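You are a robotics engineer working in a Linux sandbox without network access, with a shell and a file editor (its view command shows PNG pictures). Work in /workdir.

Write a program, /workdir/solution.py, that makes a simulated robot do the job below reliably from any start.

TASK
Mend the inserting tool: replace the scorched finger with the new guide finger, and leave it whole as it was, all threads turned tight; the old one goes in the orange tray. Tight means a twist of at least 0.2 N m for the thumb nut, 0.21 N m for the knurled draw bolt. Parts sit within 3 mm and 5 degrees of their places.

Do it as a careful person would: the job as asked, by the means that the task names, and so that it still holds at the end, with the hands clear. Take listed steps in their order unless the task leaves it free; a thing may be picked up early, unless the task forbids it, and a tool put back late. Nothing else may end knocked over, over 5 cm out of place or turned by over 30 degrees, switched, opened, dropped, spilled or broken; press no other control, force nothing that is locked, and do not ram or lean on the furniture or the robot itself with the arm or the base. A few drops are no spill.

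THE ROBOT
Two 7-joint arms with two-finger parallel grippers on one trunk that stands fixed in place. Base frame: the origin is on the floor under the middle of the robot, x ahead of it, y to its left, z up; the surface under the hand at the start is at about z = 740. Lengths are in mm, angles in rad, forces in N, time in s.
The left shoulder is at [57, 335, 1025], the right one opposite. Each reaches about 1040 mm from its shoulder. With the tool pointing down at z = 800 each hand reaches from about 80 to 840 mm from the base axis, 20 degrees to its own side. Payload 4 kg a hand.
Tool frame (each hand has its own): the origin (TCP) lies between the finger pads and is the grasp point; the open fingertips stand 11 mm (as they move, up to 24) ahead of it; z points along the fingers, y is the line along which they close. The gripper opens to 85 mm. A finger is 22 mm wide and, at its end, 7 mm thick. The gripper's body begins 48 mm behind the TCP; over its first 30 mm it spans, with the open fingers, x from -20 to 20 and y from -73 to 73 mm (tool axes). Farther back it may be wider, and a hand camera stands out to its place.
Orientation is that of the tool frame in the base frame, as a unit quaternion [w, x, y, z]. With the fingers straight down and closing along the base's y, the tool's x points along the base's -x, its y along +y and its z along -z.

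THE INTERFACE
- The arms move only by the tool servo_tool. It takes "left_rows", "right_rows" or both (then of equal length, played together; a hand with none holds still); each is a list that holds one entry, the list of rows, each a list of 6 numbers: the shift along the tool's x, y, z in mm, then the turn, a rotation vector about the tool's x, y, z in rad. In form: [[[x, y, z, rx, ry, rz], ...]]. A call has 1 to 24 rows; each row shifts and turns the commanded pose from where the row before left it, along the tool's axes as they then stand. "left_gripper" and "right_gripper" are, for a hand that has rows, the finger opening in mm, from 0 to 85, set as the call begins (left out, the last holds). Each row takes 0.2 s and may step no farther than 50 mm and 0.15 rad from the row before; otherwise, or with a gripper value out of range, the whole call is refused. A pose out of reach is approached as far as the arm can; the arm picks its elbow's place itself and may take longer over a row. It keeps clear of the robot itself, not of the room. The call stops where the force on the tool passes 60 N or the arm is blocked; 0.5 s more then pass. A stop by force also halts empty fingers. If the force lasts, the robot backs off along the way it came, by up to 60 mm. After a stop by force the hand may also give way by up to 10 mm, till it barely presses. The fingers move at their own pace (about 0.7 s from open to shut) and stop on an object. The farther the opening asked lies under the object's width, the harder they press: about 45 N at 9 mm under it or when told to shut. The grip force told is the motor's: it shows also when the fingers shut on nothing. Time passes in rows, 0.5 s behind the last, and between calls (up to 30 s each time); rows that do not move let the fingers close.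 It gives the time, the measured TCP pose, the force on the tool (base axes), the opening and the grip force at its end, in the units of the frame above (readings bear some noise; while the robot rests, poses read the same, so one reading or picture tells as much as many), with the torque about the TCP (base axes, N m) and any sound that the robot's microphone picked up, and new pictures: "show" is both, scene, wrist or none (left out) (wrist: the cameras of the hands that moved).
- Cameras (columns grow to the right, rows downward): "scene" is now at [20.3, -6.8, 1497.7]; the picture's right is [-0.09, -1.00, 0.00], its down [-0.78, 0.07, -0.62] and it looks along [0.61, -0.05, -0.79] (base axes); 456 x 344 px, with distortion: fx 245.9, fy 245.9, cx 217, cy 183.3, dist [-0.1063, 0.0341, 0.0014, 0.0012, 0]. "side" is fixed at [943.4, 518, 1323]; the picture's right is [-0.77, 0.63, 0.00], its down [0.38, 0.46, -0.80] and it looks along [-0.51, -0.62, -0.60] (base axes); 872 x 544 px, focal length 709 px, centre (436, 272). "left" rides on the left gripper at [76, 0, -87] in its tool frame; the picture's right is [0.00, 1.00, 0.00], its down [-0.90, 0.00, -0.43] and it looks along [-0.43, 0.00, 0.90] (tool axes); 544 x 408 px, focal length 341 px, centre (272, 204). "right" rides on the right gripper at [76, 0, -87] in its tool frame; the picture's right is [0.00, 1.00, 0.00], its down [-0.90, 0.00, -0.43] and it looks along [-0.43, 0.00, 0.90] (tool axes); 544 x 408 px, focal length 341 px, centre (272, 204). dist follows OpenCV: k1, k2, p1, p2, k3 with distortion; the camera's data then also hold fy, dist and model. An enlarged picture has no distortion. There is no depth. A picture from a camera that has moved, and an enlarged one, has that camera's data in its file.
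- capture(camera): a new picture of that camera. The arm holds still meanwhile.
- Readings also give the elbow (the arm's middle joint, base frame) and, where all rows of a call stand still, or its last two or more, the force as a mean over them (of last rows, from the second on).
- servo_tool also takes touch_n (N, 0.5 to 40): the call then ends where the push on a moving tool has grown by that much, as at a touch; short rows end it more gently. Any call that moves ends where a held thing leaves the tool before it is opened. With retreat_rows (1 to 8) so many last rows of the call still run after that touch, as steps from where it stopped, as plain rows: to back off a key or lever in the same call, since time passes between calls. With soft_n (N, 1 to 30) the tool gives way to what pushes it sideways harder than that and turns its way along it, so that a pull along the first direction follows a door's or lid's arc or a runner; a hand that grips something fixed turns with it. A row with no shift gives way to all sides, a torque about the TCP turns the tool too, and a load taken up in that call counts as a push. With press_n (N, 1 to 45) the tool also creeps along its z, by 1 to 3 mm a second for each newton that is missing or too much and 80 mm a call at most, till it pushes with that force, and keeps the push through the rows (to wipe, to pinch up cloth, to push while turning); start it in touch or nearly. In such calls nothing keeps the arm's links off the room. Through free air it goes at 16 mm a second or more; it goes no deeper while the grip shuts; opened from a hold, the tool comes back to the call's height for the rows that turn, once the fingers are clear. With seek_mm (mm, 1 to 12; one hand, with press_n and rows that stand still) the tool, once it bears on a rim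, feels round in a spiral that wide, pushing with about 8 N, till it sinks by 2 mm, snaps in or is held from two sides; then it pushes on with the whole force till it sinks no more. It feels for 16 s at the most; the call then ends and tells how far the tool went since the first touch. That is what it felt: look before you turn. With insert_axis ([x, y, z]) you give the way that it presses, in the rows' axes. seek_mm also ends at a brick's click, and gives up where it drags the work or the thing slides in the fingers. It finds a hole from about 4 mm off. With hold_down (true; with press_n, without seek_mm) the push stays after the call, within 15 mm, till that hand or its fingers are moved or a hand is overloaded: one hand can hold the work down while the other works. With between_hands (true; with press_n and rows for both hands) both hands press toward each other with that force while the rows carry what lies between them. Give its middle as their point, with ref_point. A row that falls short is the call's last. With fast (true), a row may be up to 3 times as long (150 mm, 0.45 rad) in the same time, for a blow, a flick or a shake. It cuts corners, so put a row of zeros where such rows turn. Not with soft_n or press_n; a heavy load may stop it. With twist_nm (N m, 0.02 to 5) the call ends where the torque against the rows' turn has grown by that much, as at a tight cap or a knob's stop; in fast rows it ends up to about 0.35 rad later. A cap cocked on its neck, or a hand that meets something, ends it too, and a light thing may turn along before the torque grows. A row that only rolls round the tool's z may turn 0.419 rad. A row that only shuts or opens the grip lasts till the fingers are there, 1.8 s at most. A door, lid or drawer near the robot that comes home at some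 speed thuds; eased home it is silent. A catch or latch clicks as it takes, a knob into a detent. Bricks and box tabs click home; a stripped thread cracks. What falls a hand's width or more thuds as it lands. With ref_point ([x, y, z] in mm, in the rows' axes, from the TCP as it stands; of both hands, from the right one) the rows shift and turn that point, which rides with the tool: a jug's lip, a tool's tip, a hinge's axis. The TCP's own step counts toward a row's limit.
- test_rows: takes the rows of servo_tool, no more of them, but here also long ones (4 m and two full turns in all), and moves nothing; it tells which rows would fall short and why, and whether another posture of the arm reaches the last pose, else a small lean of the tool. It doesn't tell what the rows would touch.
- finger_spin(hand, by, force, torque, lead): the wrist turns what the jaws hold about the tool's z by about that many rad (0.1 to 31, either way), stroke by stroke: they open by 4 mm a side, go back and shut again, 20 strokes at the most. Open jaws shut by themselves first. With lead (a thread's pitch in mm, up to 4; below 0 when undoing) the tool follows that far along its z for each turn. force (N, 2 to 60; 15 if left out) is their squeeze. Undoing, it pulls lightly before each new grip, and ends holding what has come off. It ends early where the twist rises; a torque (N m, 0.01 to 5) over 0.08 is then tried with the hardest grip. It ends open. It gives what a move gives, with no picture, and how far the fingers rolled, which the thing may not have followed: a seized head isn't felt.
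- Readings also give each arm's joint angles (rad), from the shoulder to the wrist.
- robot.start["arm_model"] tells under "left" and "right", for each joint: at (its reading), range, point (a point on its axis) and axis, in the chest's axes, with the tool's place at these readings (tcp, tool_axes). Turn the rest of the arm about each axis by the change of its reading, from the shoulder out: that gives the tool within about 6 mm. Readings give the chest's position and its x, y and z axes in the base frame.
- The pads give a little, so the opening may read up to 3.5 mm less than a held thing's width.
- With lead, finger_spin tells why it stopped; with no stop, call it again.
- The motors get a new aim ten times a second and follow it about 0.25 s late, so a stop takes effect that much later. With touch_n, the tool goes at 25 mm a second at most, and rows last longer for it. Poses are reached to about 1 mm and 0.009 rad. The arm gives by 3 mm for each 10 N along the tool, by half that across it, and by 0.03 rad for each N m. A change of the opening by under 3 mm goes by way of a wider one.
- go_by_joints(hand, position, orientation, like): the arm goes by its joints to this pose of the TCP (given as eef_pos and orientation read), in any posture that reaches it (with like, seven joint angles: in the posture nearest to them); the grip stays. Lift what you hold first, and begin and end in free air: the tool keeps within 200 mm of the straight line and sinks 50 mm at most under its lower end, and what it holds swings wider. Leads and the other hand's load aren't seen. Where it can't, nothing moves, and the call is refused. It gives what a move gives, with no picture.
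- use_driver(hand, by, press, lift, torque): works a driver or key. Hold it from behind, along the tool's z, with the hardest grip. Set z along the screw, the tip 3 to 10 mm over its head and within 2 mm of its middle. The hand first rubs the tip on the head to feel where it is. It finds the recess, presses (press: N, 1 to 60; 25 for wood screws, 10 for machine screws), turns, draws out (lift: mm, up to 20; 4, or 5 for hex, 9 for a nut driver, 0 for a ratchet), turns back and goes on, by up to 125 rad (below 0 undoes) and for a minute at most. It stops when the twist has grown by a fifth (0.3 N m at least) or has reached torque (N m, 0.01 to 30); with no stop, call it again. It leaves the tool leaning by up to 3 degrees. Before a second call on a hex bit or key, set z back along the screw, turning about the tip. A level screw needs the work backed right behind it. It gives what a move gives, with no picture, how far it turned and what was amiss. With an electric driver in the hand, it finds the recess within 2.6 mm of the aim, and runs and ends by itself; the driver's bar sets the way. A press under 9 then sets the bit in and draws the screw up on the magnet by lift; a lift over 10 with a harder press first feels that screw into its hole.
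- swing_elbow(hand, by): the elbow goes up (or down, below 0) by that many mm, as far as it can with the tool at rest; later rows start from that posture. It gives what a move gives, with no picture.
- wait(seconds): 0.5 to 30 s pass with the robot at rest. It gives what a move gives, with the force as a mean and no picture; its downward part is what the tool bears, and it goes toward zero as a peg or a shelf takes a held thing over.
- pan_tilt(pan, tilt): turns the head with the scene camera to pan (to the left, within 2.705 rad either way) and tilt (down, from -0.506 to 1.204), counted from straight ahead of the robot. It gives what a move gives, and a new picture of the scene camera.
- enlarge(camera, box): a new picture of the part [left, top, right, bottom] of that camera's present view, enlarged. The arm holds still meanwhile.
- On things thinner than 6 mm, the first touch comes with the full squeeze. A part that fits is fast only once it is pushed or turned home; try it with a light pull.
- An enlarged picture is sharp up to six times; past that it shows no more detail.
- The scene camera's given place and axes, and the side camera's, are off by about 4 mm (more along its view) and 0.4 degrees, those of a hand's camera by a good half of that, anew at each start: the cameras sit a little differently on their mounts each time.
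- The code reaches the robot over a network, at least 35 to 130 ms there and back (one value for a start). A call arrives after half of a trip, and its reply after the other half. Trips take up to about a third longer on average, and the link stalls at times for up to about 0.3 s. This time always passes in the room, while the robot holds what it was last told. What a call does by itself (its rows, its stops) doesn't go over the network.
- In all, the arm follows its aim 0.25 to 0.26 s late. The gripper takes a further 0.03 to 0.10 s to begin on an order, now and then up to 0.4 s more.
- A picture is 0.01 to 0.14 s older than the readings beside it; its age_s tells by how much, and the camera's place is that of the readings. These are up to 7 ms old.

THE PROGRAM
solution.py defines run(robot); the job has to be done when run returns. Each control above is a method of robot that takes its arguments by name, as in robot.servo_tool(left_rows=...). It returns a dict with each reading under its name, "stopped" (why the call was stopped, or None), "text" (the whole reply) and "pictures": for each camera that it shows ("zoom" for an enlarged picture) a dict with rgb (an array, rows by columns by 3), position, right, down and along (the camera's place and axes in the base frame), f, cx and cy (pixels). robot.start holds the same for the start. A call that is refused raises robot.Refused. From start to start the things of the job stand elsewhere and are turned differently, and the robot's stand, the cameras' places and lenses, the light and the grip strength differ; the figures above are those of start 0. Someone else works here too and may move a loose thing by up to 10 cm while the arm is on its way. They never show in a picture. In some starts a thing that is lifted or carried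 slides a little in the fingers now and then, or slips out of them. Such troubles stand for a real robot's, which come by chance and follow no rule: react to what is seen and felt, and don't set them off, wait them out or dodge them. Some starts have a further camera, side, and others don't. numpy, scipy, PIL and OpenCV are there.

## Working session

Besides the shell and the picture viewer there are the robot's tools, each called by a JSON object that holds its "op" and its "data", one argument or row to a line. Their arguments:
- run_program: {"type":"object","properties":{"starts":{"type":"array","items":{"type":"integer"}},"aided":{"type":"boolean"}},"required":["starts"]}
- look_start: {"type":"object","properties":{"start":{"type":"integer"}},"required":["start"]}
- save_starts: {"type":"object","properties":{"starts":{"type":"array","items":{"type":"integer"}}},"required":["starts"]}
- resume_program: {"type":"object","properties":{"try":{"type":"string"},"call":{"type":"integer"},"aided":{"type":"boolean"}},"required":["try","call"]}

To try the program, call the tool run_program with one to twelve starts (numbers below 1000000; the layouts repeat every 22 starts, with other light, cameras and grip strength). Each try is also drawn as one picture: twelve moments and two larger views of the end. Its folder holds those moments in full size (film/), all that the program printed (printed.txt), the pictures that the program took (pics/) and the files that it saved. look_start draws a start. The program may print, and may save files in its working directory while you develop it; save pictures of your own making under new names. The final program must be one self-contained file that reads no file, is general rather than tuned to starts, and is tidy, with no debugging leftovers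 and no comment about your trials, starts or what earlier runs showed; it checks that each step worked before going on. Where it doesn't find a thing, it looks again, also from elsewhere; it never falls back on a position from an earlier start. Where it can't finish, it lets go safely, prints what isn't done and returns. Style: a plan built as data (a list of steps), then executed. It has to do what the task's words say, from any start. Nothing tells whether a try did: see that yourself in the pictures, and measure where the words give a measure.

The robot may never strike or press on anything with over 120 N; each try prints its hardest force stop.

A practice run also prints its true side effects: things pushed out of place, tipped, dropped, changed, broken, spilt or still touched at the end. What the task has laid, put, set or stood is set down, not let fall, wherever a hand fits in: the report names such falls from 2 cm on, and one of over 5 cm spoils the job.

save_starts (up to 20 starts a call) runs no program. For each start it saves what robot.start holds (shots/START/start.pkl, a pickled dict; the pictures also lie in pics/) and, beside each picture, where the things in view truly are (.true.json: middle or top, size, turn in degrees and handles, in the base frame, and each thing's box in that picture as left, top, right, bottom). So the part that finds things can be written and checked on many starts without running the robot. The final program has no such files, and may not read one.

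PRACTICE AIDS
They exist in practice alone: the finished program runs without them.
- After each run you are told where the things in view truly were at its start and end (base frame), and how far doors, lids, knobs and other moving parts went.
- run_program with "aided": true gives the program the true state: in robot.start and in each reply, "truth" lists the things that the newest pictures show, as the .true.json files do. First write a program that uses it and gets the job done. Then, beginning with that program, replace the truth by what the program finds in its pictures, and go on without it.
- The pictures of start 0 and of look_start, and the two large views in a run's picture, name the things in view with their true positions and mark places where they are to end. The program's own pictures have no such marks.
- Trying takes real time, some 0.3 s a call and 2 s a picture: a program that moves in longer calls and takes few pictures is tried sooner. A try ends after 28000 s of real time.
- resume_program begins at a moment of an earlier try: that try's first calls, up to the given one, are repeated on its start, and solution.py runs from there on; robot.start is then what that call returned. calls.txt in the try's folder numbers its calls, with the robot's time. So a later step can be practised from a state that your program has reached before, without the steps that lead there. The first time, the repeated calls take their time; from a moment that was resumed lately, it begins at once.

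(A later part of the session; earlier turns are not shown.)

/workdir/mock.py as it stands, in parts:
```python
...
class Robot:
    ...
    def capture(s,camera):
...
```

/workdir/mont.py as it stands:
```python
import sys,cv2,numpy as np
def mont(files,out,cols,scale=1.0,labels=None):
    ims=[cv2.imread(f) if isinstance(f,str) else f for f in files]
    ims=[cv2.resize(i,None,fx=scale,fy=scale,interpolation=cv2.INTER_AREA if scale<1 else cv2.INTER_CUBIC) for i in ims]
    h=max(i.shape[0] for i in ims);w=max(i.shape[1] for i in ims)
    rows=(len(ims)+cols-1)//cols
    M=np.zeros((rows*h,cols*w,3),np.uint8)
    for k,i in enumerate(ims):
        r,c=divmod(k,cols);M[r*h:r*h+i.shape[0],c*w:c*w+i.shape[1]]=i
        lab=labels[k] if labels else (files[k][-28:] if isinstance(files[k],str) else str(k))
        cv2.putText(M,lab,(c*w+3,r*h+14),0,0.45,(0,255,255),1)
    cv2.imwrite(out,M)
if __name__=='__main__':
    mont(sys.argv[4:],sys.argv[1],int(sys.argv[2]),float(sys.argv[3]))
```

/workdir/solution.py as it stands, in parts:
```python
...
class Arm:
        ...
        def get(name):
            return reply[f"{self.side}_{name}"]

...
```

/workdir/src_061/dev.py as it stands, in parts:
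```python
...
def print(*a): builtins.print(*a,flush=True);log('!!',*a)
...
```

View /workdir/runs/062_start122/film.png

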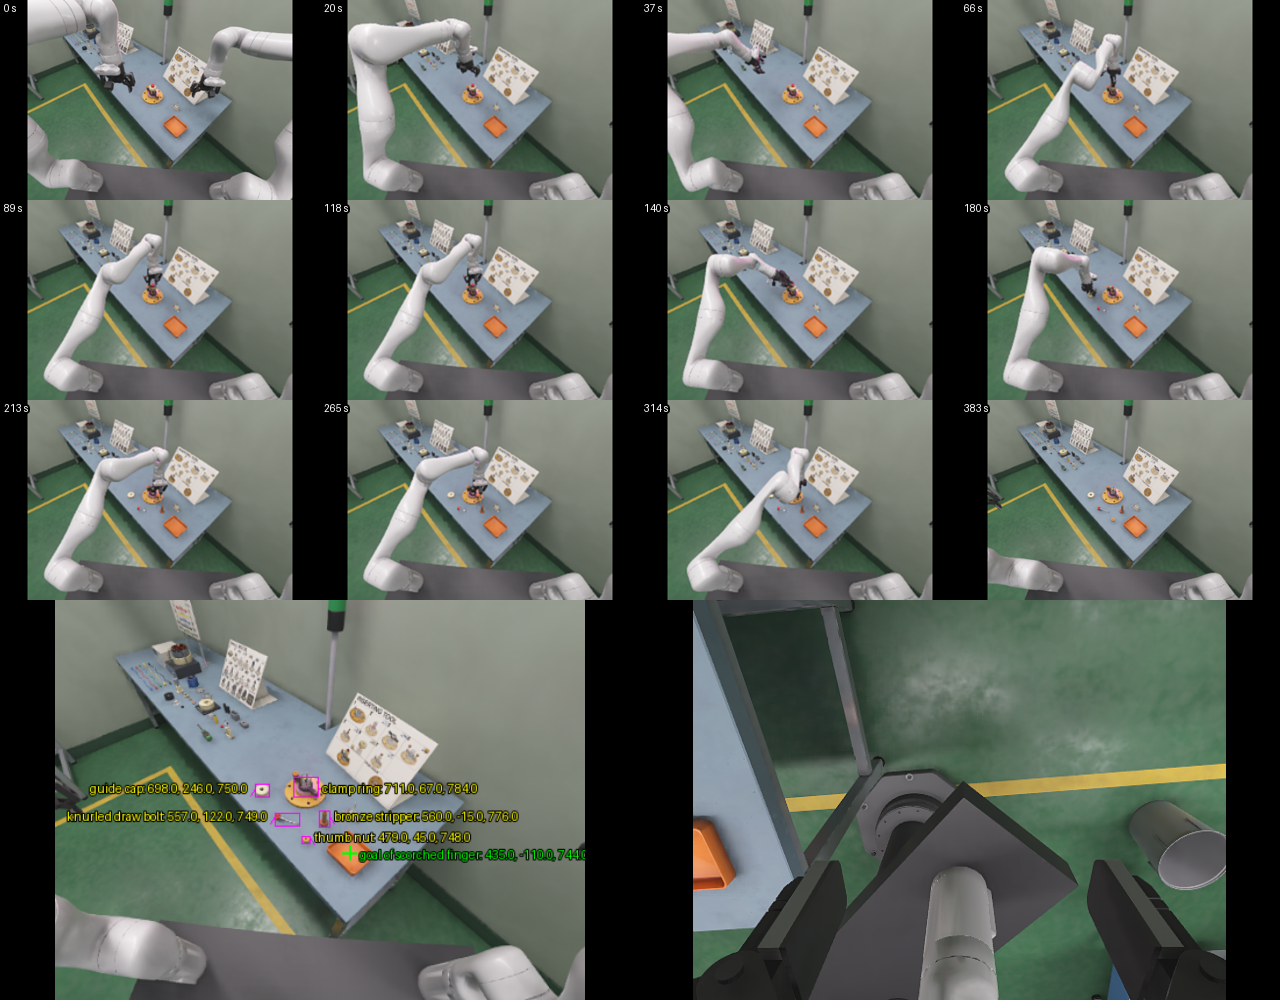

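View /workdir/runs/062_start127/film.png

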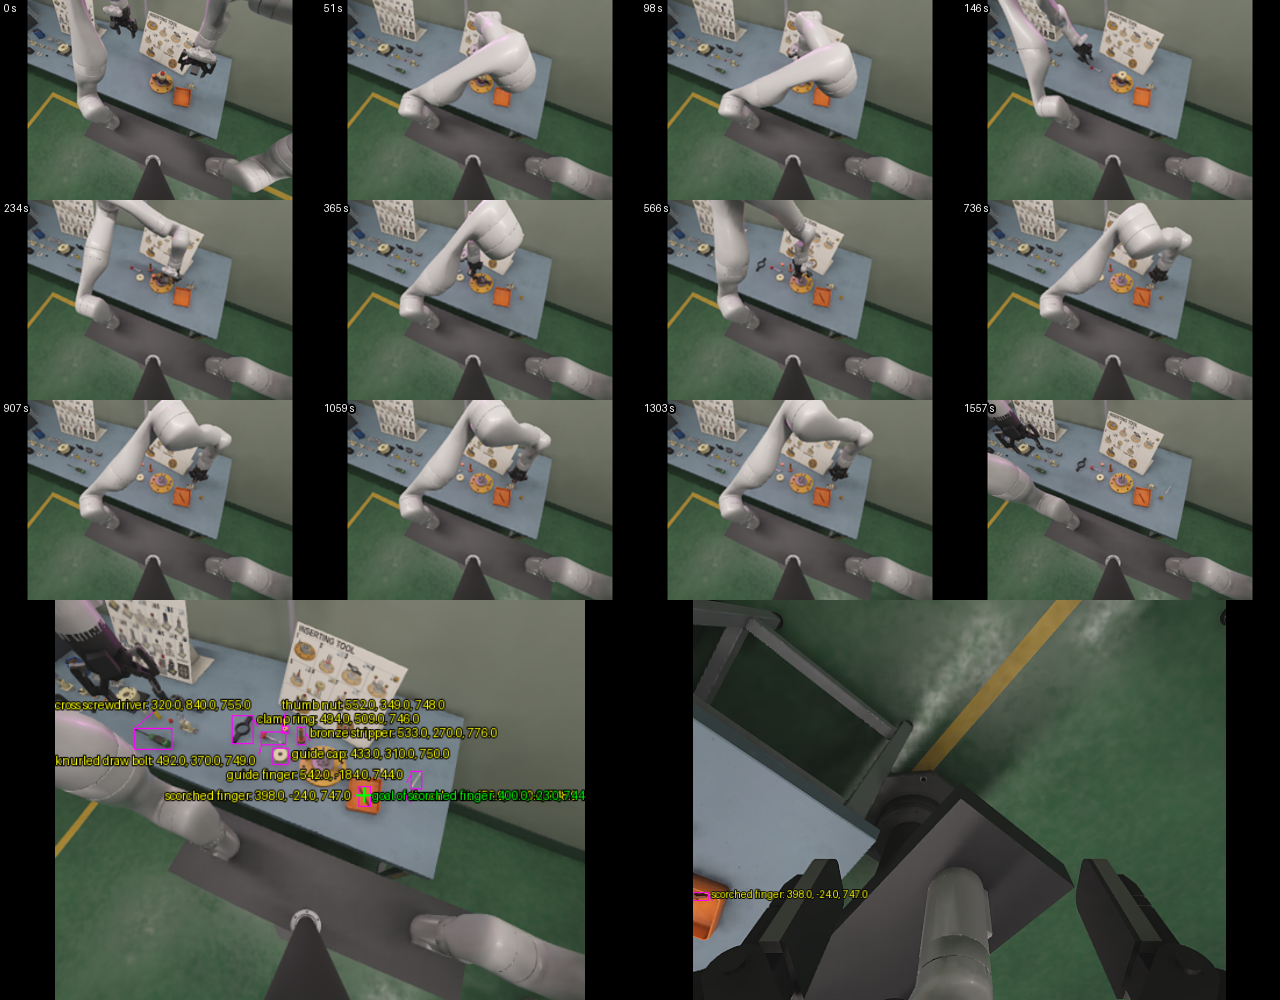

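```bash
cd /workdir && ls runs/062_start127/pics/*.png | xargs -n1 basename | tr '\n' ' '; echo; grep -n capture runs/062_start127/calls.txt | cut -d: -f2 | tr '\n' ';'; echo; cat src/dev.py; cat mock.py | head -60
```

```text
000_left.png 000_right.png 000_scene.png 000_side.png 005_scene.png 009_left.png 011_left.png 014_left.png 018_left.png 020_left.png 023_left.png 078_left.png 095_left.png 111_left.png 175_left.png 235_left.png 249_left.png 256_left.png 258_left.png 269_left.png 271_left.png 277_left.png 279_left.png 281_left.png 283_left.png 
4 11.6 s capture;7 19.5 s capture;9 23.1 s capture;11 26.6 s capture;14 33.9 s capture;16 36.8 s capture;18 40.4 s capture;58 135.0 s capture;73 161.7 s capture;86 183.1 s capture;142 306.8 s capture;196 428.0 s capture;209 455.1 s capture;215 463.6 s capture;217 467.2 s capture;227 482.7 s capture;229 485.4 s capture;235 493.2 s capture;237 495.9 s capture;239 500.7 s capture;241 504.6 s capture;


import time, pickle, json, traceback, sys, builtins
np.set_printoptions(precision=1,suppress=True,linewidth=200)
MODEL=pickle.loads(MODELBYTES)
STATE=STATEBYTES
STOP=STOPSTEP
LOG=open('log.txt','w',buffering=1)
def log(*a): builtins.print(*a,file=LOG)
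def print(*a): builtins.print(*a,flush=True);log('!!',*a)
class Logged:
    def __init__(s,robot):
        s._r=robot;s.start=dict(robot.start);s.Refused=robot.Refused;s.n=0;s.seen={};s.loads=[];s.truth=s.start.get('truth');s.t=0;s.aided='truth' in s.start
        s.start.setdefault('arm_model',MODEL)
    def __getattr__(s,name):
        f=getattr(s._r,name)
        def g(**k):
            try:r=f(**k)
            except s.Refused as e:
                log('  REFUSED',name,e,k);raise
            s.n+=1;s.t=r.get('time_s',s.t)
            if r.get('truth'):
                s.truth=r['truth']
                for t in s.truth:
                    if 'centre' in t and ('leaflet' in t['name'] or 'tray' in t['name']):
                        o=s.seen.setdefault(t['name'],t['centre'])
                        if 2<norm(np.array(o)-t['centre'])<200:print('MOVED',t['name'],o,t['centre'],'by call',s.n);s.seen[t['name']]=t['centre']
            if name in('enlarge','capture','test_rows','pan_tilt'):
                log(f'  #{s.n} {name}',k.get('camera'),k.get('box'));return r
            h=k.get('hand') or ('left' if 'left_rows' in k else 'right')
            w,x,y,z=r[h+'_orientation'];R=Rotation.from_quat([x,y,z,w]).as_matrix()
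            extra=[l[:110] for l in r['text'].split('\n') if l and not l.startswith(('left_','right_','chest','head','time_s','left joints','right joints'))]
            o={a:(len(b[0]) if a.endswith('rows') else (round(b,2) if isinstance(b,float) else b)) for a,b in k.items() if a!='hand'}
            o=' '.join(f"{a.replace('left_','').replace('right_','')[:5]}={b}" for a,b in o.items())
            log(f"  #{s.n} [{r['time_s']}] {h[0]} {o}:",np.array(r[h+'_eef_pos']),'lean',np.degrees(R[:2,2]),'y%.0f'%np.degrees(np.arctan2(R[1,0],R[0,0])),'F',np.array(r.get(h+'_mean force',r[h+'_force'])),'T',r[h+'_wrist_torque'][2],'op',r[h+'_opening'],round(r[h+'_grasp_force']),'j7 %.1f'%r[h+'_joint angles'][6],'el',np.round(10*np.array(r[h+'_joint angles'][:3])).astype(int),np.round(r[h+'_elbow']).astype(int),*extra)
            return r
        return g
def true_of(lg,thing):
    if thing is None:return ''
    key={'first nut':'nut','second nut':'nut','new finger':'guide finger','tray':'tray','holder':'zzz'}.get(thing.name,thing.name)
    c=[t for t in lg.truth or [] if 'centre' in t and key in t['name']]
    if not c:return ''
    t=min(c,key=lambda t:norm(np.array(t['centre'])-thing.middle))
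    return f"TRUE-belief {np.array(t['centre'])-thing.middle} at {t['centre']} yaw {t['yaw']} (belief {np.degrees(bearing(thing.Q[:,0])):.0f}) tilt {t['tilt']} (belief {tilt_of(thing.Q)})"
def dump(w):
    return dict(arms=[(a.mount,a.table,a.shift) for a in w.arms],arm=w.arms.index(w.arm) if w.arm else None,turns=w.turns,
      bench=w.bench and (w.bench.cells[60,60],np.packbits(w.bench.bare),[(t.name,[k for k,v in globals().items() if v is t.kind][0],t.p,t.Q,t.seat,t.place) for t in w.bench.things.values()]))
def restore(w,d):
    for a,(m,t,s) in zip(w.arms,d['arms']):a.mount,a.table,a.shift=m,t,s;a.p=a.p+s;a.resync()
    w.arm=None if d['arm'] is None else w.arms[d['arm']];w.turns=d['turns']
    c,bare,things=d['bench'];w.bench=Bench(c);w.bench.bare=np.unpackbits(bare)[:121*121].reshape(121,121)>0
    for n,k,p,Q,seat,place in things:w.bench.add(Thing(n,globals()[k],p,Q,seat,place))
    w.body=w.bench.things["tool's body"];w.bench.raise_unknown()
def instrument(w,lg):
    def wrap(name,before=None,after=None):
        f=getattr(w,name)
        def g(*a,**k):
            if before:before(*a,**k)
            t=time.time();r=f(*a,**k)
            if after:after(r,time.time()-t,*a,**k)
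            return r
        setattr(w,name,g)
    def refresh(*a):
        if lg.aided:
            try:lg.capture(camera='side')
            except lg.Refused:pass
    def chose(m,dt,thing,place):
        g=m.goal;hp,R=m.grip.hand(g.p,g.Q);sp,S=m.grip.hand(thing.p,thing.Q)
        log(f'> choose {thing.name} {thing.place}->{g.place} {m.arm.side} exact {m.grip.exact} gripyaw {np.degrees(m.grip.yaw):.0f} tilt {np.degrees(np.arccos(np.clip(-m.grip.axes[2,2],-1,1))):.0f} off {m.grip.offset} to {g.p} yaw {np.degrees(bearing(g.Q[:,0])):.0f} tilt {np.degrees(np.arccos(np.clip(g.Q[2,2],-1,1))):.0f} posture',np.array(m.arm.posture(sp,S)),np.array(m.arm.posture(hp,R)),f'{dt:.1f}s','gaps %.1f %.1f'%tuple(clearance(hand_boxes(m.grip.opening),a,b,w.bench.obstacles(thing)) for a,b in((sp,S),(hp,R))))
    wrap('choose',after=chose)
    wrap('take',before=lambda th,g:(refresh(),log('> take',th.name,th.place,true_of(lg,th))),after=lambda r,dt,th,g:log('> taken',th.name,true_of(lg,th)))
    wrap('lower',before=lambda *a,**k:log('> lower',true_of(lg,w.arm.held)),after=lambda r,dt,*a,**k:log(f'> height {r:.1f}'))
    def lg_go(r,dt,place):log('> released',last[0].name,true_of(lg,last[0]))
    last=[None]
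    wrap('let_go',before=lambda place:last.__setitem__(0,w.arm.held),after=lg_go)
    wrap('locate',after=lambda r,dt,th:log('> located',th.name,th.place,th.p,true_of(lg,th),f'{dt:.0f}s'))
    wrap('study',before=lambda th:log('> study',th.name,th.middle,'tilt',tilt_of(th.Q)))
    wrap('calibrate',after=lambda r,dt,v:log('> calibrated',w.arm.side,w.body.p,np.degrees(bearing(w.body.Q[:,0])).round(2),w.arm.mount[:3],np.degrees(w.arm.mount[3:]),w.arm.shift))
    wrap('has_slid',after=lambda r,dt:log('> has_slid',r,true_of(lg,w.arm.held),f'{dt:.1f}s'))
    wrap('lower_bolt',after=lambda r,dt,*a:log(f'> height {r:.1f}',true_of(lg,w.arm.held)))
    wrap('recover',before=lambda th:(refresh(),log('> recover',th.name,th.place,true_of(lg,th))))
    G=globals()
    def spy(name):
        f=G[name]
        def g(*a):
            r=f(*a);log(f'> {name} {r[0]:.2f}',r[1],'tilt',tilt_of(r[2]),f'(match {a[2]:.2f})' if name=='sighting' else '');return r
        G[name]=g
    spy('sighting');spy('from_two_sides')
    def inspect(f=w.inspect,fp=fit_pose):
        spy('fit_pose');f();G['fit_pose']=fp
    w.inspect=inspect
    for a in w.arms:
        def look(a=a,f=a.look,**k):
            if a.held:lg.loads.append((lg.n+1,a.held.name,kind_name(a.held.kind),a.side,a.p,a.R,a.opening,a.held.p,a.held.Q,a.mount,a.table,a.shift));pickle.dump(lg.loads,open('loads.pkl','wb'))
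            v=f(**k)
            if a.held:log('> load',a.held.name,true_of(lg,a.held))
            return v
        a.look=look
    if 'scenario' in G:scenario(w,lg,wrap)
def tilt_of(Q):return round(np.degrees(np.arccos(np.clip(Q[2,2],-1,1))))
def kind_name(kind):return [k for k,v in globals().items() if v is kind][0]
def run(robot):
    lg=Logged(robot);w=Worker(lg);first=0
    if STATE:
        first,lg.n,d=pickle.loads(STATE);restore(w,d)
    instrument(w,lg);states={};times=[]
    for index,(skill,*names) in list(enumerate(PLAN))[first:STOP]:
        log(f'=== {index} {skill} {names} call {lg.n} t={lg.t}');t0=lg.t
        states[index]=(index,lg.n,dump(w));pickle.dump(states,open('states.pkl','wb'))
        try:getattr(w,skill)(*names)
        except Exception as e:
            log(traceback.format_exc());print(f'FAILED step {index} {skill} {names} call {lg.n}: {type(e).__name__} {e}');w.stand_down();break
    else:
        states[index+1]=(index+1,lg.n,dump(w));pickle.dump(states,open('states.pkl','wb'));print('done',lg.t,lg.n,{k:round(v) for k,v in w.turns.items()})
"""crude kinematic mock: python3 mock.py LAYOUT [event=NAME:NTH:how] ; runs solution.py (dev build) in mockout/"""
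import sys,os,pickle,json,glob,numpy as np,cv2,importlib.util
L=int(sys.argv[1]);opt=dict(a.split('=') for a in sys.argv[2:]);out=f'/workdir/mockout/{L}'+opt.get('tag','');os.makedirs(out,exist_ok=True);os.chdir(out)
for f in glob.glob('*.png'):os.remove(f)
sp=importlib.util.spec_from_file_location('sol','/workdir/solution.py');S=importlib.util.module_from_spec(sp);sys.modules['sol']=S;sp.loader.exec_module(S)
from sol import *
from builtins import print
st=pickle.load(open(f'/workdir/shots/{L}/start.pkl','rb'));st.pop('truth',None)
TT=[t for f in glob.glob(f'/workdir/shots/{L}/pics/*.true.json') for t in json.load(open(f))['things'] if 'centre' in t]
def T(n):return next((t for t in TT if n in t['name']),None)
r=T('clamp ring') or T('guide cap');C=at(r['centre'],740);Q0=about_z(np.radians(r['yaw']));t=T('tray')
COL=dict(red=(.7,.1,.12),amber=(.72,.5,.15),brass=(.75,.58,.2),bronze=(.6,.35,.12),orange=(.75,.33,.12),cream=(.7,.66,.5),rust=(.35,.16,.1),black=(.2,.2,.2),steel=(.75,.72,.72))
class O:
    pieces=Thing.pieces
    def __init__(s,name,kind,p,Q,seat=None):s.name,s.kind,s.p,s.Q,s.seat,s.left=name,kind,np.array(p,float),Q,seat,0 if kind.thread else None;s.lifts=0
obj=[O('body',BODY,C,Q0),O('holder',HOLDER,C+Q0@[210,60,0],Q0),O('tray',TRAY,at(t['centre'],740),about_z(np.radians(t['yaw'])))];tray=obj[2]
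for n,(k,p,a) in ASSEMBLY.items():obj.append(O(n,SCORCHED if n=='finger 4' else k,C+Q0@p,Q0@about_z(a),(C+Q0@p,Q0@about_z(a))))
obj.append(O('new finger',FINGER,obj[1].p+4*UP,Q0,obj[7].seat))
def support(o,p,Q):
    """z of origin at which o rests"""
    low=(o.kind.points@Q[2]).min();mid=p+Q@o.kind.middle
    if Q[2,2]>0.98:
        if o.seat is not None:
            d=norm(flat(p-o.seat[0]))
            if d<1.5:return o.seat[0][2]+o.kind.thread
            if d<12:return o.seat[0][2]+max(o.kind.thread+2,15*(not o.kind.thread)+70*(o.kind is BOLT))
        if o.kind in(FINGER,SCORCHED) and norm(flat(p-obj[1].p))<2:return 744
    q=tray.Q.T@(mid-tray.p)
    return 740-low+(4 if abs(q[0])<63 and abs(q[1])<53 else 13.6 if norm(flat(mid-C))<85 else 0)
def settle(o):
    if o.left is not None and o.left<o.kind.thread*6.28:return
    if o.kind in(FINGER,SCORCHED) and o.Q[2,2]<0.9:o.Q=turn(swing(o.Q[:,2],unit(flat(o.Q[:,2]))))@o.Q
    o.p=at(o.p,support(o,o.p,o.Q))
    if o.seat is not None and norm(flat(o.p-o.seat[0]))<1.5:o.p=at(o.seat[0],o.p[2])
class A:pass
BARE=None
for f in sorted(glob.glob('/workdir/runs/0[2-9]*_start*/states.pkl')):
    if int(f.split('start')[1].split('/')[0])%22==L:
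        d=pickle.load(open(f,'rb')).get(2)
        if d:BC,b,th=d[2]['bench'];BARE=np.unpackbits(b)[:121*121].reshape(121,121)>0;bb=Bench(BC);[bb.add(Thing(n,getattr(S,k),p,Q)) for n,k,p,Q,_,_ in th];BARE|=ndimage.binary_dilation(bb.covered(),iterations=2)
class Robot:
    class Refused(Exception):pass
    def __init__(s):
        s.start=st;s.t=0;s.a={};s.n=0;s.rng=np.random.default_rng(1);s.scene=st['pictures']['scene']
        for h in('left','right'):
            a=A();m=Arm(s,h);a.m,a.p,a.R,a.op,a.o,a.T,a.roll=m,m.p,m.R,85.,None,0,m.roll;s.a[h]=a
    def reply(s,stopped=None):
        r=dict(time_s=round(s.t,1),stopped=stopped,text=stopped or '')
        for h,a in s.a.items():
            x,y,z,w=Rotation.from_matrix(a.R).as_quat()
            r.update({f'{h}_eef_pos':a.p.tolist(),f'{h}_orientation':[w,x,y,z],f'{h}_force':[0.,0.,0.],f'{h}_wrist_torque':[0,0,a.T],f'{h}_opening':a.op,f'{h}_grasp_force':0,f'{h}_joint angles':[0]*6+[a.roll*a.m.roll_sign],f'{h}_elbow':[0,0,0]})
        return r
    def grip(s,a,op):
        if a.o and op>a.op:o=a.o;a.o=None;a.T=0;settle(o)
        if op<a.op and not a.o:
            c=[]
            for o in obj[3:]:
                q=(np.concatenate([np.r_[x.filling,(x.points+x.points.mean(0)*[0,0,1])/[1,1,2]] for x in o.kind.shape if x.solid])@o.Q.T+o.p-a.p)@a.R
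                q=q[(abs(q[:,0])<11)&(q[:,2]<pad_reach(30))&(q[:,2]>-14)&(abs(q[:,1])<a.op/2+.5)]
                if len(q) and np.ptp(q[:,1])>max(op,2):c.append((np.ptp(q[:,1]),(q[:,1].max()+q[:,1].min())/2,o))
```

```bash
cd /workdir && python3 - <<'E'
from mont import mont
d='runs/062_start127/pics/'
mont([d+f'{n:03d}_left.png' for n in (9,11,14,18,20,23,269,271,277,279,281,283)],'v/a.png',3,1)
E
```

```text
(no output)
```

View /workdir/v/a.png

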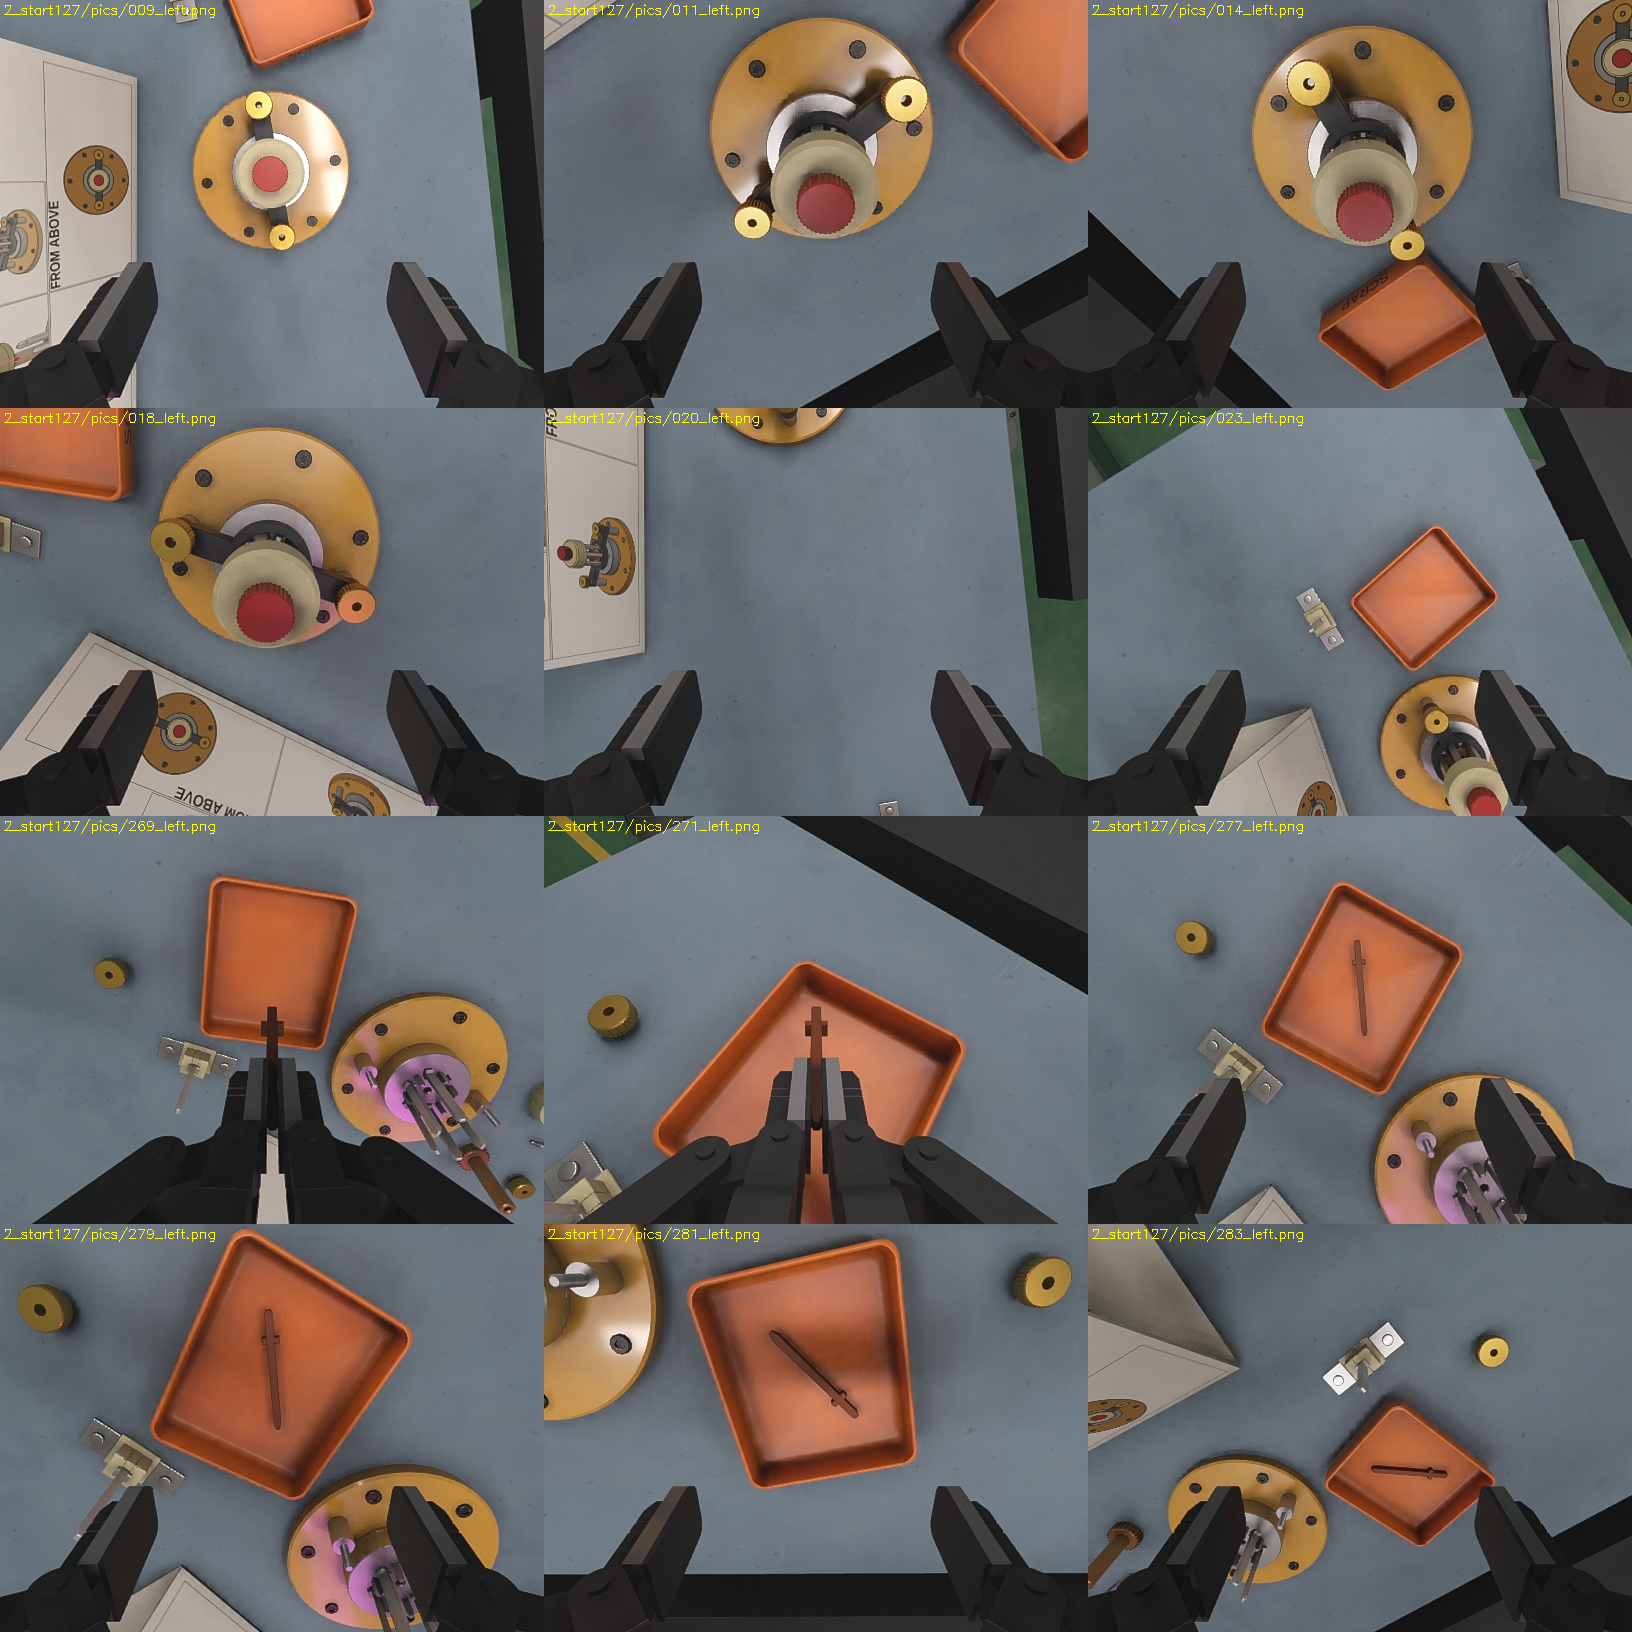

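```bash
cd /workdir && ls runs/062_start127/film; sed -n 241,330p runs/062_start127/calls.txt | awk '{printf "%s:%s ",$1,$2}'; cat > sk.py <<'E'

def run(robot):
    r=robot.start
    for h in('left','right'):
        print(h,r[h+'_eef_pos'],r[h+'_orientation'],r[h+'_opening'],r[h+'_force'])
    robot.capture(camera='left');robot.capture(camera='side')
    robot.enlarge(camera='left',box=[170,100,380,330])
E
cp sk.py solution.py
```

```text
00_0s.png
01_51s.png
02_98s.png
03_146s.png
04_234s.png
05_365s.png
06_566s.png
07_736s.png
08_907s.png
09_1059s.png
10_1303s.png
11_1557s.png
241:504.6 242:506.7 243:507.7 244:509.7 245:510.8 246:514.4 247:515.6 248:519.7 249:521.1 250:522.0 251:523.0 252:526.7 253:527.7 254:528.4 255:529.6 256:530.3 257:531.1 258:532.3 259:533.1 260:533.9 261:535.1 262:535.9 263:536.7 264:537.9 265:538.7 266:539.4 267:540.6 268:541.4 269:542.1 270:543.2 271:544.0 272:545.0 273:546.3 274:547.1 275:547.8 276:549.0 277:549.8 278:550.5 279:551.7 280:552.5 281:553.2 282:554.5 283:555.2 284:556.0 285:557.2 286:558.0 287:558.7 288:559.9 289:560.7 290:561.5 291:562.6 292:563.4 293:564.5 294:565.7 295:566.5 296:567.2 297:568.4 298:569.1 299:569.9 300:571.2 301:574.1 302:575.6 303:580.0 304:581.4 305:582.4 306:583.4 307:587.0 308:587.8 309:588.6 310:589.5 311:591.0 312:591.7 313:592.5 314:593.6 315:594.4 316:595.2 317:596.4 318:597.2 319:598.0 320:599.1 321:599.8 322:600.6 323:601.9 324:602.6 325:603.4 326:604.7 327:605.4 328:606.4 329:607.5 330:608.3 
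```

```bash
cd /workdir && cat > sk.py <<'E'
import numpy as np
def run(robot):
    r=robot.start
    for h in('left',):
        print(h,r[h+'_eef_pos'],r[h+'_orientation'],r[h+'_opening'],r[h+'_force'])
    for cam in ('left','side'):
        q=robot.capture(camera=cam)
        for t in q.get('truth',[]):
            if 'guide finger' in t['name']:print({k:v for k,v in t.items() if k in('centre','yaw','tilt')})
    robot.enlarge(camera='left',box=[170,100,380,330])
E
cp sk.py solution.py
```

```text
(no output)
```

{"op": "resume_program", "data": {
  "try": "runs/062_start127",
  "call": 251,
  "aided": true
}}

```text
start 127: the program ran to its end; ended at 523 s after 3 calls; force stops 0; side effects: it finger is still touched; picture: runs/063_start127/film.png
truly, at the start (base frame, mm): guide finger middle [455.0, 130.0, 797.0], turned -90.0 degrees; guide finger middle [472.0, 160.0, 797.0], turned 30.0 degrees; guide finger middle [455.0, 170.0, 797.0], turned 90.0 degrees; guide finger middle [515.0, -60.0, 783.0], turned -90.0 degrees; guide finger middle [438.0, 140.0, 797.0], turned -150.0 degrees; clamp ring middle [455.0, 150.0, 784.0], turned -90.0 degrees; bronze stripper middle [455.0, 150.0, 814.0], turned -90.0 degrees; guide cap middle [455.0, 150.0, 839.0], turned -90.0 degrees; thumb nut middle [455.0, 212.0, 798.0], turned -90.0 degrees; thumb nut middle [455.0, 88.0, 799.0], turned -90.0 degrees; knurled draw bolt middle [455.0, 150.0, 818.0], turned -90.0 degrees; scorched finger middle [438.0, 160.0, 797.0], turned 150.0 degrees; orange tray top [400.0, -23.0, 744.0], turned -168.0 degrees; orange tray middle [400.0, -23.0, 755.0], turned -168.0 degrees; inserting tool leaflet middle [719.0, 210.0, 873.0], turned -103.0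 degrees
truly, at the end (base frame, mm): guide finger middle [455.0, 130.0, 797.0], turned -90.0 degrees; guide finger middle [472.0, 140.0, 797.0], turned -30.0 degrees; guide finger middle [472.0, 160.0, 797.0], turned 30.0 degrees; guide finger middle [455.0, 170.0, 797.0], turned 90.0 degrees; guide finger middle [437.0, 160.0, 856.0], turned 150.0 degrees; guide finger middle [438.0, 140.0, 797.0], turned -150.0 degrees; clamp ring middle [494.0, 509.0, 746.0], turned 0.0 degrees; bronze stripper middle [533.0, 270.0, 776.0], turned -43.0 degrees; guide cap middle [433.0, 310.0, 750.0], turned -90.0 degrees; thumb nut middle [552.0, 349.0, 748.0], turned 79.0 degrees; thumb nut middle [453.0, -150.0, 748.0], turned 30.0 degrees; knurled draw bolt middle [492.0, 370.0, 749.0], turned -153.0 degrees; scorched finger middle [398.0, -24.0, 747.0], turned 135.0 degrees; orange tray top [400.0, -23.0, 744.0], turned -168.0 degrees; orange tray middle [400.0, -23.0, 755.0], turned -168.0 degrees; inserting tool leaflet middle [719.0, 210.0, 873.0], turned -103.0 degrees
left [436.7, 160.4, 902.7] [0.001, -0.498, 0.867, 0.001] 4.8 [0.3, -0.2, 0.1]
{'centre': [455.0, 130.0, 797.0], 'yaw': -90.0, 'tilt': 0}
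{'centre': [472.0, 140.0, 797.0], 'yaw': -30.0, 'tilt': 0}
{'centre': [472.0, 160.0, 797.0], 'yaw': 30.0, 'tilt': 0}
{'centre': [455.0, 170.0, 797.0], 'yaw': 90.0, 'tilt': 0}
{'centre': [437.0, 160.0, 856.0], 'yaw': 150.0, 'tilt': 0}
{'centre': [438.0, 140.0, 797.0], 'yaw': -150.0, 'tilt': 0}
{'centre': [455.0, 130.0, 797.0], 'yaw': -90.0, 'tilt': 0}
{'centre': [472.0, 140.0, 797.0], 'yaw': -30.0, 'tilt': 0}
{'centre': [472.0, 160.0, 797.0], 'yaw': 30.0, 'tilt': 0}
{'centre': [455.0, 170.0, 797.0], 'yaw': 90.0, 'tilt': 0}
{'centre': [437.0, 160.0, 856.0], 'yaw': 150.0, 'tilt': 0}
{'centre': [438.0, 140.0, 797.0], 'yaw': -150.0, 'tilt': 0}
```

```bash
cd /workdir && ls runs/063_start127/pics; cat slides.py; python3 slides.py 2>&1 | tail -60
```

```text
296_left.json
296_left.png
297_side.json
297_side.png
298_zoom.json
298_zoom.png
import re,glob,sys,numpy as np
for f in sorted(sum([glob.glob(f'runs/{a}_*/log.txt') for a in sys.argv[1:]],[])):
    t=None;n=0;out=[]
    for l in open(f):
        m=re.search(r'TRUE-belief \[([^]]*)\].*tilt (\d+)',l)
        if l.startswith('  #'):call=l.split()[0]
        if l.startswith('> taken') and m:t=(l.split(' TRUE')[0][8:],np.array(m[1].split(),float),int(m[2]));n+=1
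        elif l.startswith('> lower') and m and t:
            d=np.array(m[1].split(),float)-t[1]
            if np.abs(d).max()>1.8 or (abs(int(m[2])-t[2])>3 and 'bolt' not in t[0] and 'scor' not in t[0]):out.append(f'{t[0]}{call} {d.round(1)} tilt {t[2]}->{m[2]}')
            t=None
        elif l.startswith('> recover') and m and 'lost' in l:out.append(f'LOST {l[10:].strip()[:110]}')
    print(f[5:-8],n,*['\n     '+o for o in out])
```

View /workdir/runs/063_start127/pics/298_zoom.png

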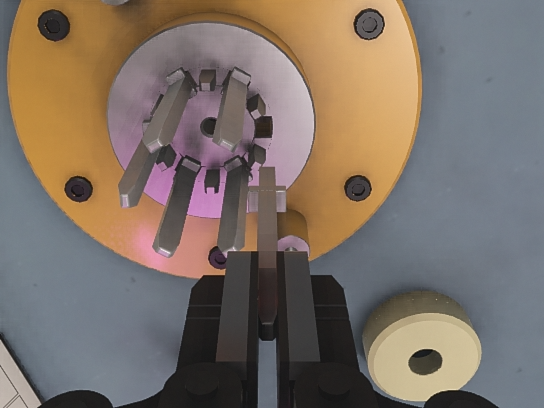

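```bash
cd /workdir && python3 slides.py '0[2-9]*' 2>&1 | grep -v -E '^[0-9]+_start[0-9]+ [0-9]+ *$' | cut -c1-170 | tail -90
```

```text
     first nut#376 [-1.3  2.9 -0.3] tilt 1->0 
     draw bolt#504 [1.3 2.4 9. ] tilt 82->95 
     draw bolt#521 [ 1.8  2.7 -3.5] tilt 82->79 
     draw bolt#540 [ 2.2  2.1 -2.7] tilt 82->0
     scorched finger#238 [ 0.2  1.1 -2.1] tilt 0->59 
     new finger#259 [0.8 2.7 0.3] tilt 0->0
     draw bolt#61 [ 0.2  2.3 -2.1] tilt 1->82 
     first nut#362 [-0.7  2.3 -0.7] tilt 0->0 
     draw bolt#482 [ 2.2  4.5 10.2] tilt 82->96
     draw bolt#483 [-0.5  2.3 -1.7] tilt 82->0
     draw bolt#64 [ 0.7  1.1 -1.9] tilt 0->82 
     scorched finger#238 [ 0.8  2.  -1.3] tilt 0->63 
     draw bolt#476 [-0.2  2.2 -2.9] tilt 82->0
     LOST second nut lost TRUE-belief [  0.5  57.4 -37.8] at [452.0, 424.0, 748.0] yaw 100.0 (belief 43) tilt 0 (belief 
     first nut#343 [-0.5  3.  -0.9] tilt 1->1 
     draw bolt#452 [ 1.1  1.1 -2.1] tilt 82->0
     scorched finger#230 [-3.   0.5 -0.9] tilt 0->62 
     draw bolt#480 [ 0.8  2.7 -2.3] tilt 83->0
     draw bolt#63 [-0.6  0.5 -2.4] tilt 0->80
     draw bolt#525 [ 1.5  2.8 -2.3] tilt 82->0
     draw bolt#451 [ 0.4  2.8 -1.4] tilt 83->0
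     draw bolt#59 [-2.   0.2 -2. ] tilt 0->82 
     second nut#286 [-4.1  0.5  0.6] tilt 1->1 
     first nut#359 [-3.   1.3 -0.6] tilt 0->0 
     draw bolt#481 [-1.9  2.7 -3. ] tilt 82->0
     draw bolt#506 [-0.5  3.4 -2.2] tilt 82->0
     draw bolt#483 [  0.9 -12.1   2. ] tilt 82->16 
     draw bolt#521 [ 2.1 -0.8  0.5] tilt 82->0
     draw bolt#542 [ 7.2 11.4  0.9] tilt 82->16
     draw bolt#477 [ 2.2 -4.1 -2.7] tilt 82->9 
     draw bolt#543 [ 0.2  2.6 -1.9] tilt 82->0
     draw bolt#480 [  0.6 -15.3   1.1] tilt 82->22
     draw bolt#584 [ 2.6  1.7 20.8] tilt 82->111
     draw bolt#501 [  2.    7.4 -19.6] tilt 82->51
     draw bolt#489 [  6.1   8.6 -22.6] tilt 82->47 
     draw bolt#509 [ 0.1 -0.6 -2.1] tilt 82->3
     LOST draw bolt lost TRUE-belief [ -50.    76.3 -146.1] at [484.0, 250.0, 749.0] yaw -143.0 (belief 123) tilt 82 (be 
     LOST first nut lost TRUE-belief [-68.2 -58.1 -78.6] at [526.0, -27.0, 748.0] yaw 149.0 (belief 75) tilt 180 (belief 
     LOST scorched finger lost TRUE-belief [  46.9   -3.2 -151.1] at [623.0, -3.0, 744.0] yaw 40.0 (belief 140) tilt 93  
     scorched finger#350 [ 1.9  1.3 -1.1] tilt 93->72 
     first nut#494 [-0.1  1.   0. ] tilt 180->90
     LOST guide cap lost TRUE-belief [  5.2  -0.8 -93.9] at [465.0, 57.0, 761.0] yaw -92.0 (belief 90) tilt 23 (belief 0 
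     guide cap#94 [ 0.4 -0.7 -0.6] tilt 24->1 
     LOST second nut lost TRUE-belief [-14.1 -15.4 -72.3] at [539.0, 214.0, 753.0] yaw 85.0 (belief 65) tilt 90 (belief  
     LOST new finger lost TRUE-belief [-23.4  93.4 -83.9] at [555.0, 30.0, 797.0] yaw -90.0 (belief -142) tilt 0 (belief
     LOST stripper lost TRUE-belief [  0.6  -1.8 -86.5] at [389.0, 657.0, 790.0] yaw -75.0 (belief 90) tilt 0 (belief 0)
     LOST guide cap lost TRUE-belief [-100.7    4.   -93.6] at [336.0, 715.0, 768.0] yaw 139.0 (belief 90) tilt 90 (beli 
     LOST stripper lost TRUE-belief [  8.7 -16.3 -99. ] at [408.0, 757.0, 776.0] yaw -84.0 (belief 90) tilt 0 (belief 0) 
     LOST scorched finger lost TRUE-belief [   5.9   14.7 -128.1] at [434.0, 608.0, 758.0] yaw -19.0 (belief 136) tilt 9
     LOST draw bolt lost TRUE-belief [-115.6 -179.4 -105.4] at [558.0, -83.0, 789.0] yaw 174.0 (belief 62) tilt 180 (bel
     LOST first nut lost TRUE-belief [ -4.7   3.  -80.3] at [620.0, -1.0, 748.0] yaw 34.0 (belief -15) tilt 0 (belief 0) 
     LOST scorched finger lost TRUE-belief [  85.   -53.2 -162.6] at [558.0, -136.0, 743.0] yaw -38.0 (belief 75) tilt 9 
     LOST new finger lost TRUE-belief [ -34.9   49.3 -152.7] at [590.0, -35.0, 744.0] yaw -109.0 (belief -158) tilt 93 ( 
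     new finger#304 [ 1.9 -0.3 -0.7] tilt 93->93
     LOST stripper lost TRUE-belief [  -4.6   44.9 -127.5] at [590.0, 226.0, 776.0] yaw 19.0 (belief 90) tilt 0 (belief  
     LOST first nut lost TRUE-belief [ -72.5   49.1 -105.6] at [513.0, 74.0, 753.0] yaw -117.0 (belief 67) tilt 90 (beli
     LOST stripper lost TRUE-belief [ -94.6   -8.5 -160.3] at [422.0, 83.0, 753.0] yaw 172.0 (belief 113) tilt 99 (belie 
     LOST first nut lost TRUE-belief [ -0.7   0.9 -94.4] at [532.0, -11.0, 762.0] yaw 126.0 (belief 75) tilt 0 (belief 0
     LOST stripper lost TRUE-belief [   2.4   -0.  -117. ] at [394.0, 659.0, 790.0] yaw -86.0 (belief 90) tilt 0 (belief
     LOST stripper lost TRUE-belief [  0.2  -0.6 -61.7] at [449.0, 585.0, 843.0] yaw -92.0 (belief 90) tilt 0 (belief 0)
     LOST stripper lost TRUE-belief [-131.6   75.8 -160.5] at [525.0, 123.0, 753.0] yaw -167.0 (belief 45) tilt 99 (beli 
     LOST first nut lost TRUE-belief [ 17.4   7.2 -58. ] at [667.0, 23.0, 799.0] yaw -135.0 (belief 22) tilt 0 (belief 0 
     LOST second nut lost TRUE-belief [ 26.7 -48.3 -89.3] at [667.0, 23.0, 799.0] yaw -135.0 (belief -15) tilt 0 (belief
     LOST stripper lost TRUE-belief [ -36.3   26.4 -147.2] at [625.0, 79.0, 761.0] yaw -69.0 (belief 45) tilt 112 (belie
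     LOST stripper lost TRUE-belief [  -0.2   -0.9 -118.2] at [536.0, 171.0, 790.0] yaw -100.0 (belief 90) tilt 0 (belie 
     LOST first nut lost TRUE-belief [  2.3 125.9 -59.1] at [505.0, 162.0, 798.0] yaw -90.0 (belief 83) tilt 0 (belief 0 
     LOST second nut lost TRUE-belief [  -5.6   24.4 -103.4] at [499.0, 194.0, 755.0] yaw -104.0 (belief 83) tilt 138 (b 
     second nut#282 [ 0.4  0.3 -0.1] tilt 138->130 
     LOST clamp ring lost TRUE-belief [  4.3   2.6 -76.2] at [509.0, 138.0, 809.0] yaw -109.0 (belief 86) tilt 46 (belie
     LOST stripper lost TRUE-belief [   0.7   -0.7 -117. ] at [592.0, 53.0, 790.0] yaw -90.0 (belief 90) tilt 0 (belief  
     LOST first nut lost TRUE-belief [  0.3  -2.6 -96. ] at [629.0, -20.0, 762.0] yaw 108.0 (belief 75) tilt 0 (belief 0
     draw bolt#64 [ 2.5 -3.5 -3.9] tilt 0->82 
     LOST stripper lost TRUE-belief [  -1.4    0.3 -124. ] at [532.0, 31.0, 790.0] yaw -64.0 (belief 116) tilt 0 (belief 
     LOST first nut lost TRUE-belief [  15.8  -21.3 -106.3] at [606.0, -95.0, 751.0] yaw 104.0 (belief 83) tilt 27 (beli 
     LOST second nut lost TRUE-belief [   8.5  177.7 -108.2] at [614.0, 255.0, 748.0] yaw 112.0 (belief 82) tilt 0 (beli 
     LOST clamp ring lost TRUE-belief [  52.5   99.5 -136.7] at [680.0, 178.0, 746.0] yaw -29.0 (belief 135) tilt 0 (bel
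     LOST stripper lost TRUE-belief [ -41.7   43.3 -146.3] at [638.0, 147.0, 761.0] yaw -147.0 (belief 45) tilt 112 (bel 
     stripper#119 [ 0.7 -0.2 -0.7] tilt 112->1 
     LOST first nut lost TRUE-belief [ 94.1  92.  -62.2] at [755.0, 111.0, 798.0] yaw -135.0 (belief 38) tilt 0 (belief  
     LOST second nut lost TRUE-belief [-251.2 -192.8 -110.4] at [503.0, -64.0, 748.0] yaw -127.0 (belief 40) tilt 180 (b
     draw bolt#66 [ 1.1  2.1 -2.3] tilt 0->82 
     clamp ring#222 [ 0.1 -0.9 -1.9] tilt 0->0 
     scorched finger#245 [-0.2  3.1 -1.8] tilt 0->62 
     draw bolt#508 [ 0.6  2.  -2.1] tilt 82->0
     second nut#314 [-1.7  2.2  0.3] tilt 0->0 
     draw bolt#508 [ 1.4  2.1 -1.6] tilt 83->0
     LOST clamp ring lost TRUE-belief [ -0.1   0.9 -66.9] at [711.0, 67.0, 784.0] yaw -135.0 (belief 45) tilt 0 (belief  
     LOST draw bolt lost TRUE-belief [ -0.2 -17.4 -64.7] at [592.0, 121.0, 749.0] yaw -78.0 (belief 112) tilt 82 (belief 
     draw bolt#552 [ 3.4 -3.1 19.5] tilt 83->110
     clamp ring#277 [ 0.4 -0.3 -2. ] tilt 0->1
```

```bash
cd /workdir && cat > sk.py <<'E'
import numpy as np
from scipy.spatial.transform import Rotation
def run(robot):
    r=robot.start
    for h in('left',):
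        w,x,y,z=r[h+'_orientation'];R=Rotation.from_quat([x,y,z,w]).as_matrix()
        print(h,r[h+'_eef_pos'],R.round(3).T.tolist(),r[h+'_opening'],r[h+'_force'],r[h+'_wrist_torque'],r[h+'_joint angles'],r.get('stopped'))
    print(r['text'][-400:])
    for cam in ('left','side'):
        q=robot.capture(camera=cam)
        for t in q.get('truth',[]):
            if 'nut' in t['name']:print({k:v for k,v in t.items() if k in('centre','yaw','tilt')})
E
cp sk.py solution.py
```

```text
(no output)
```

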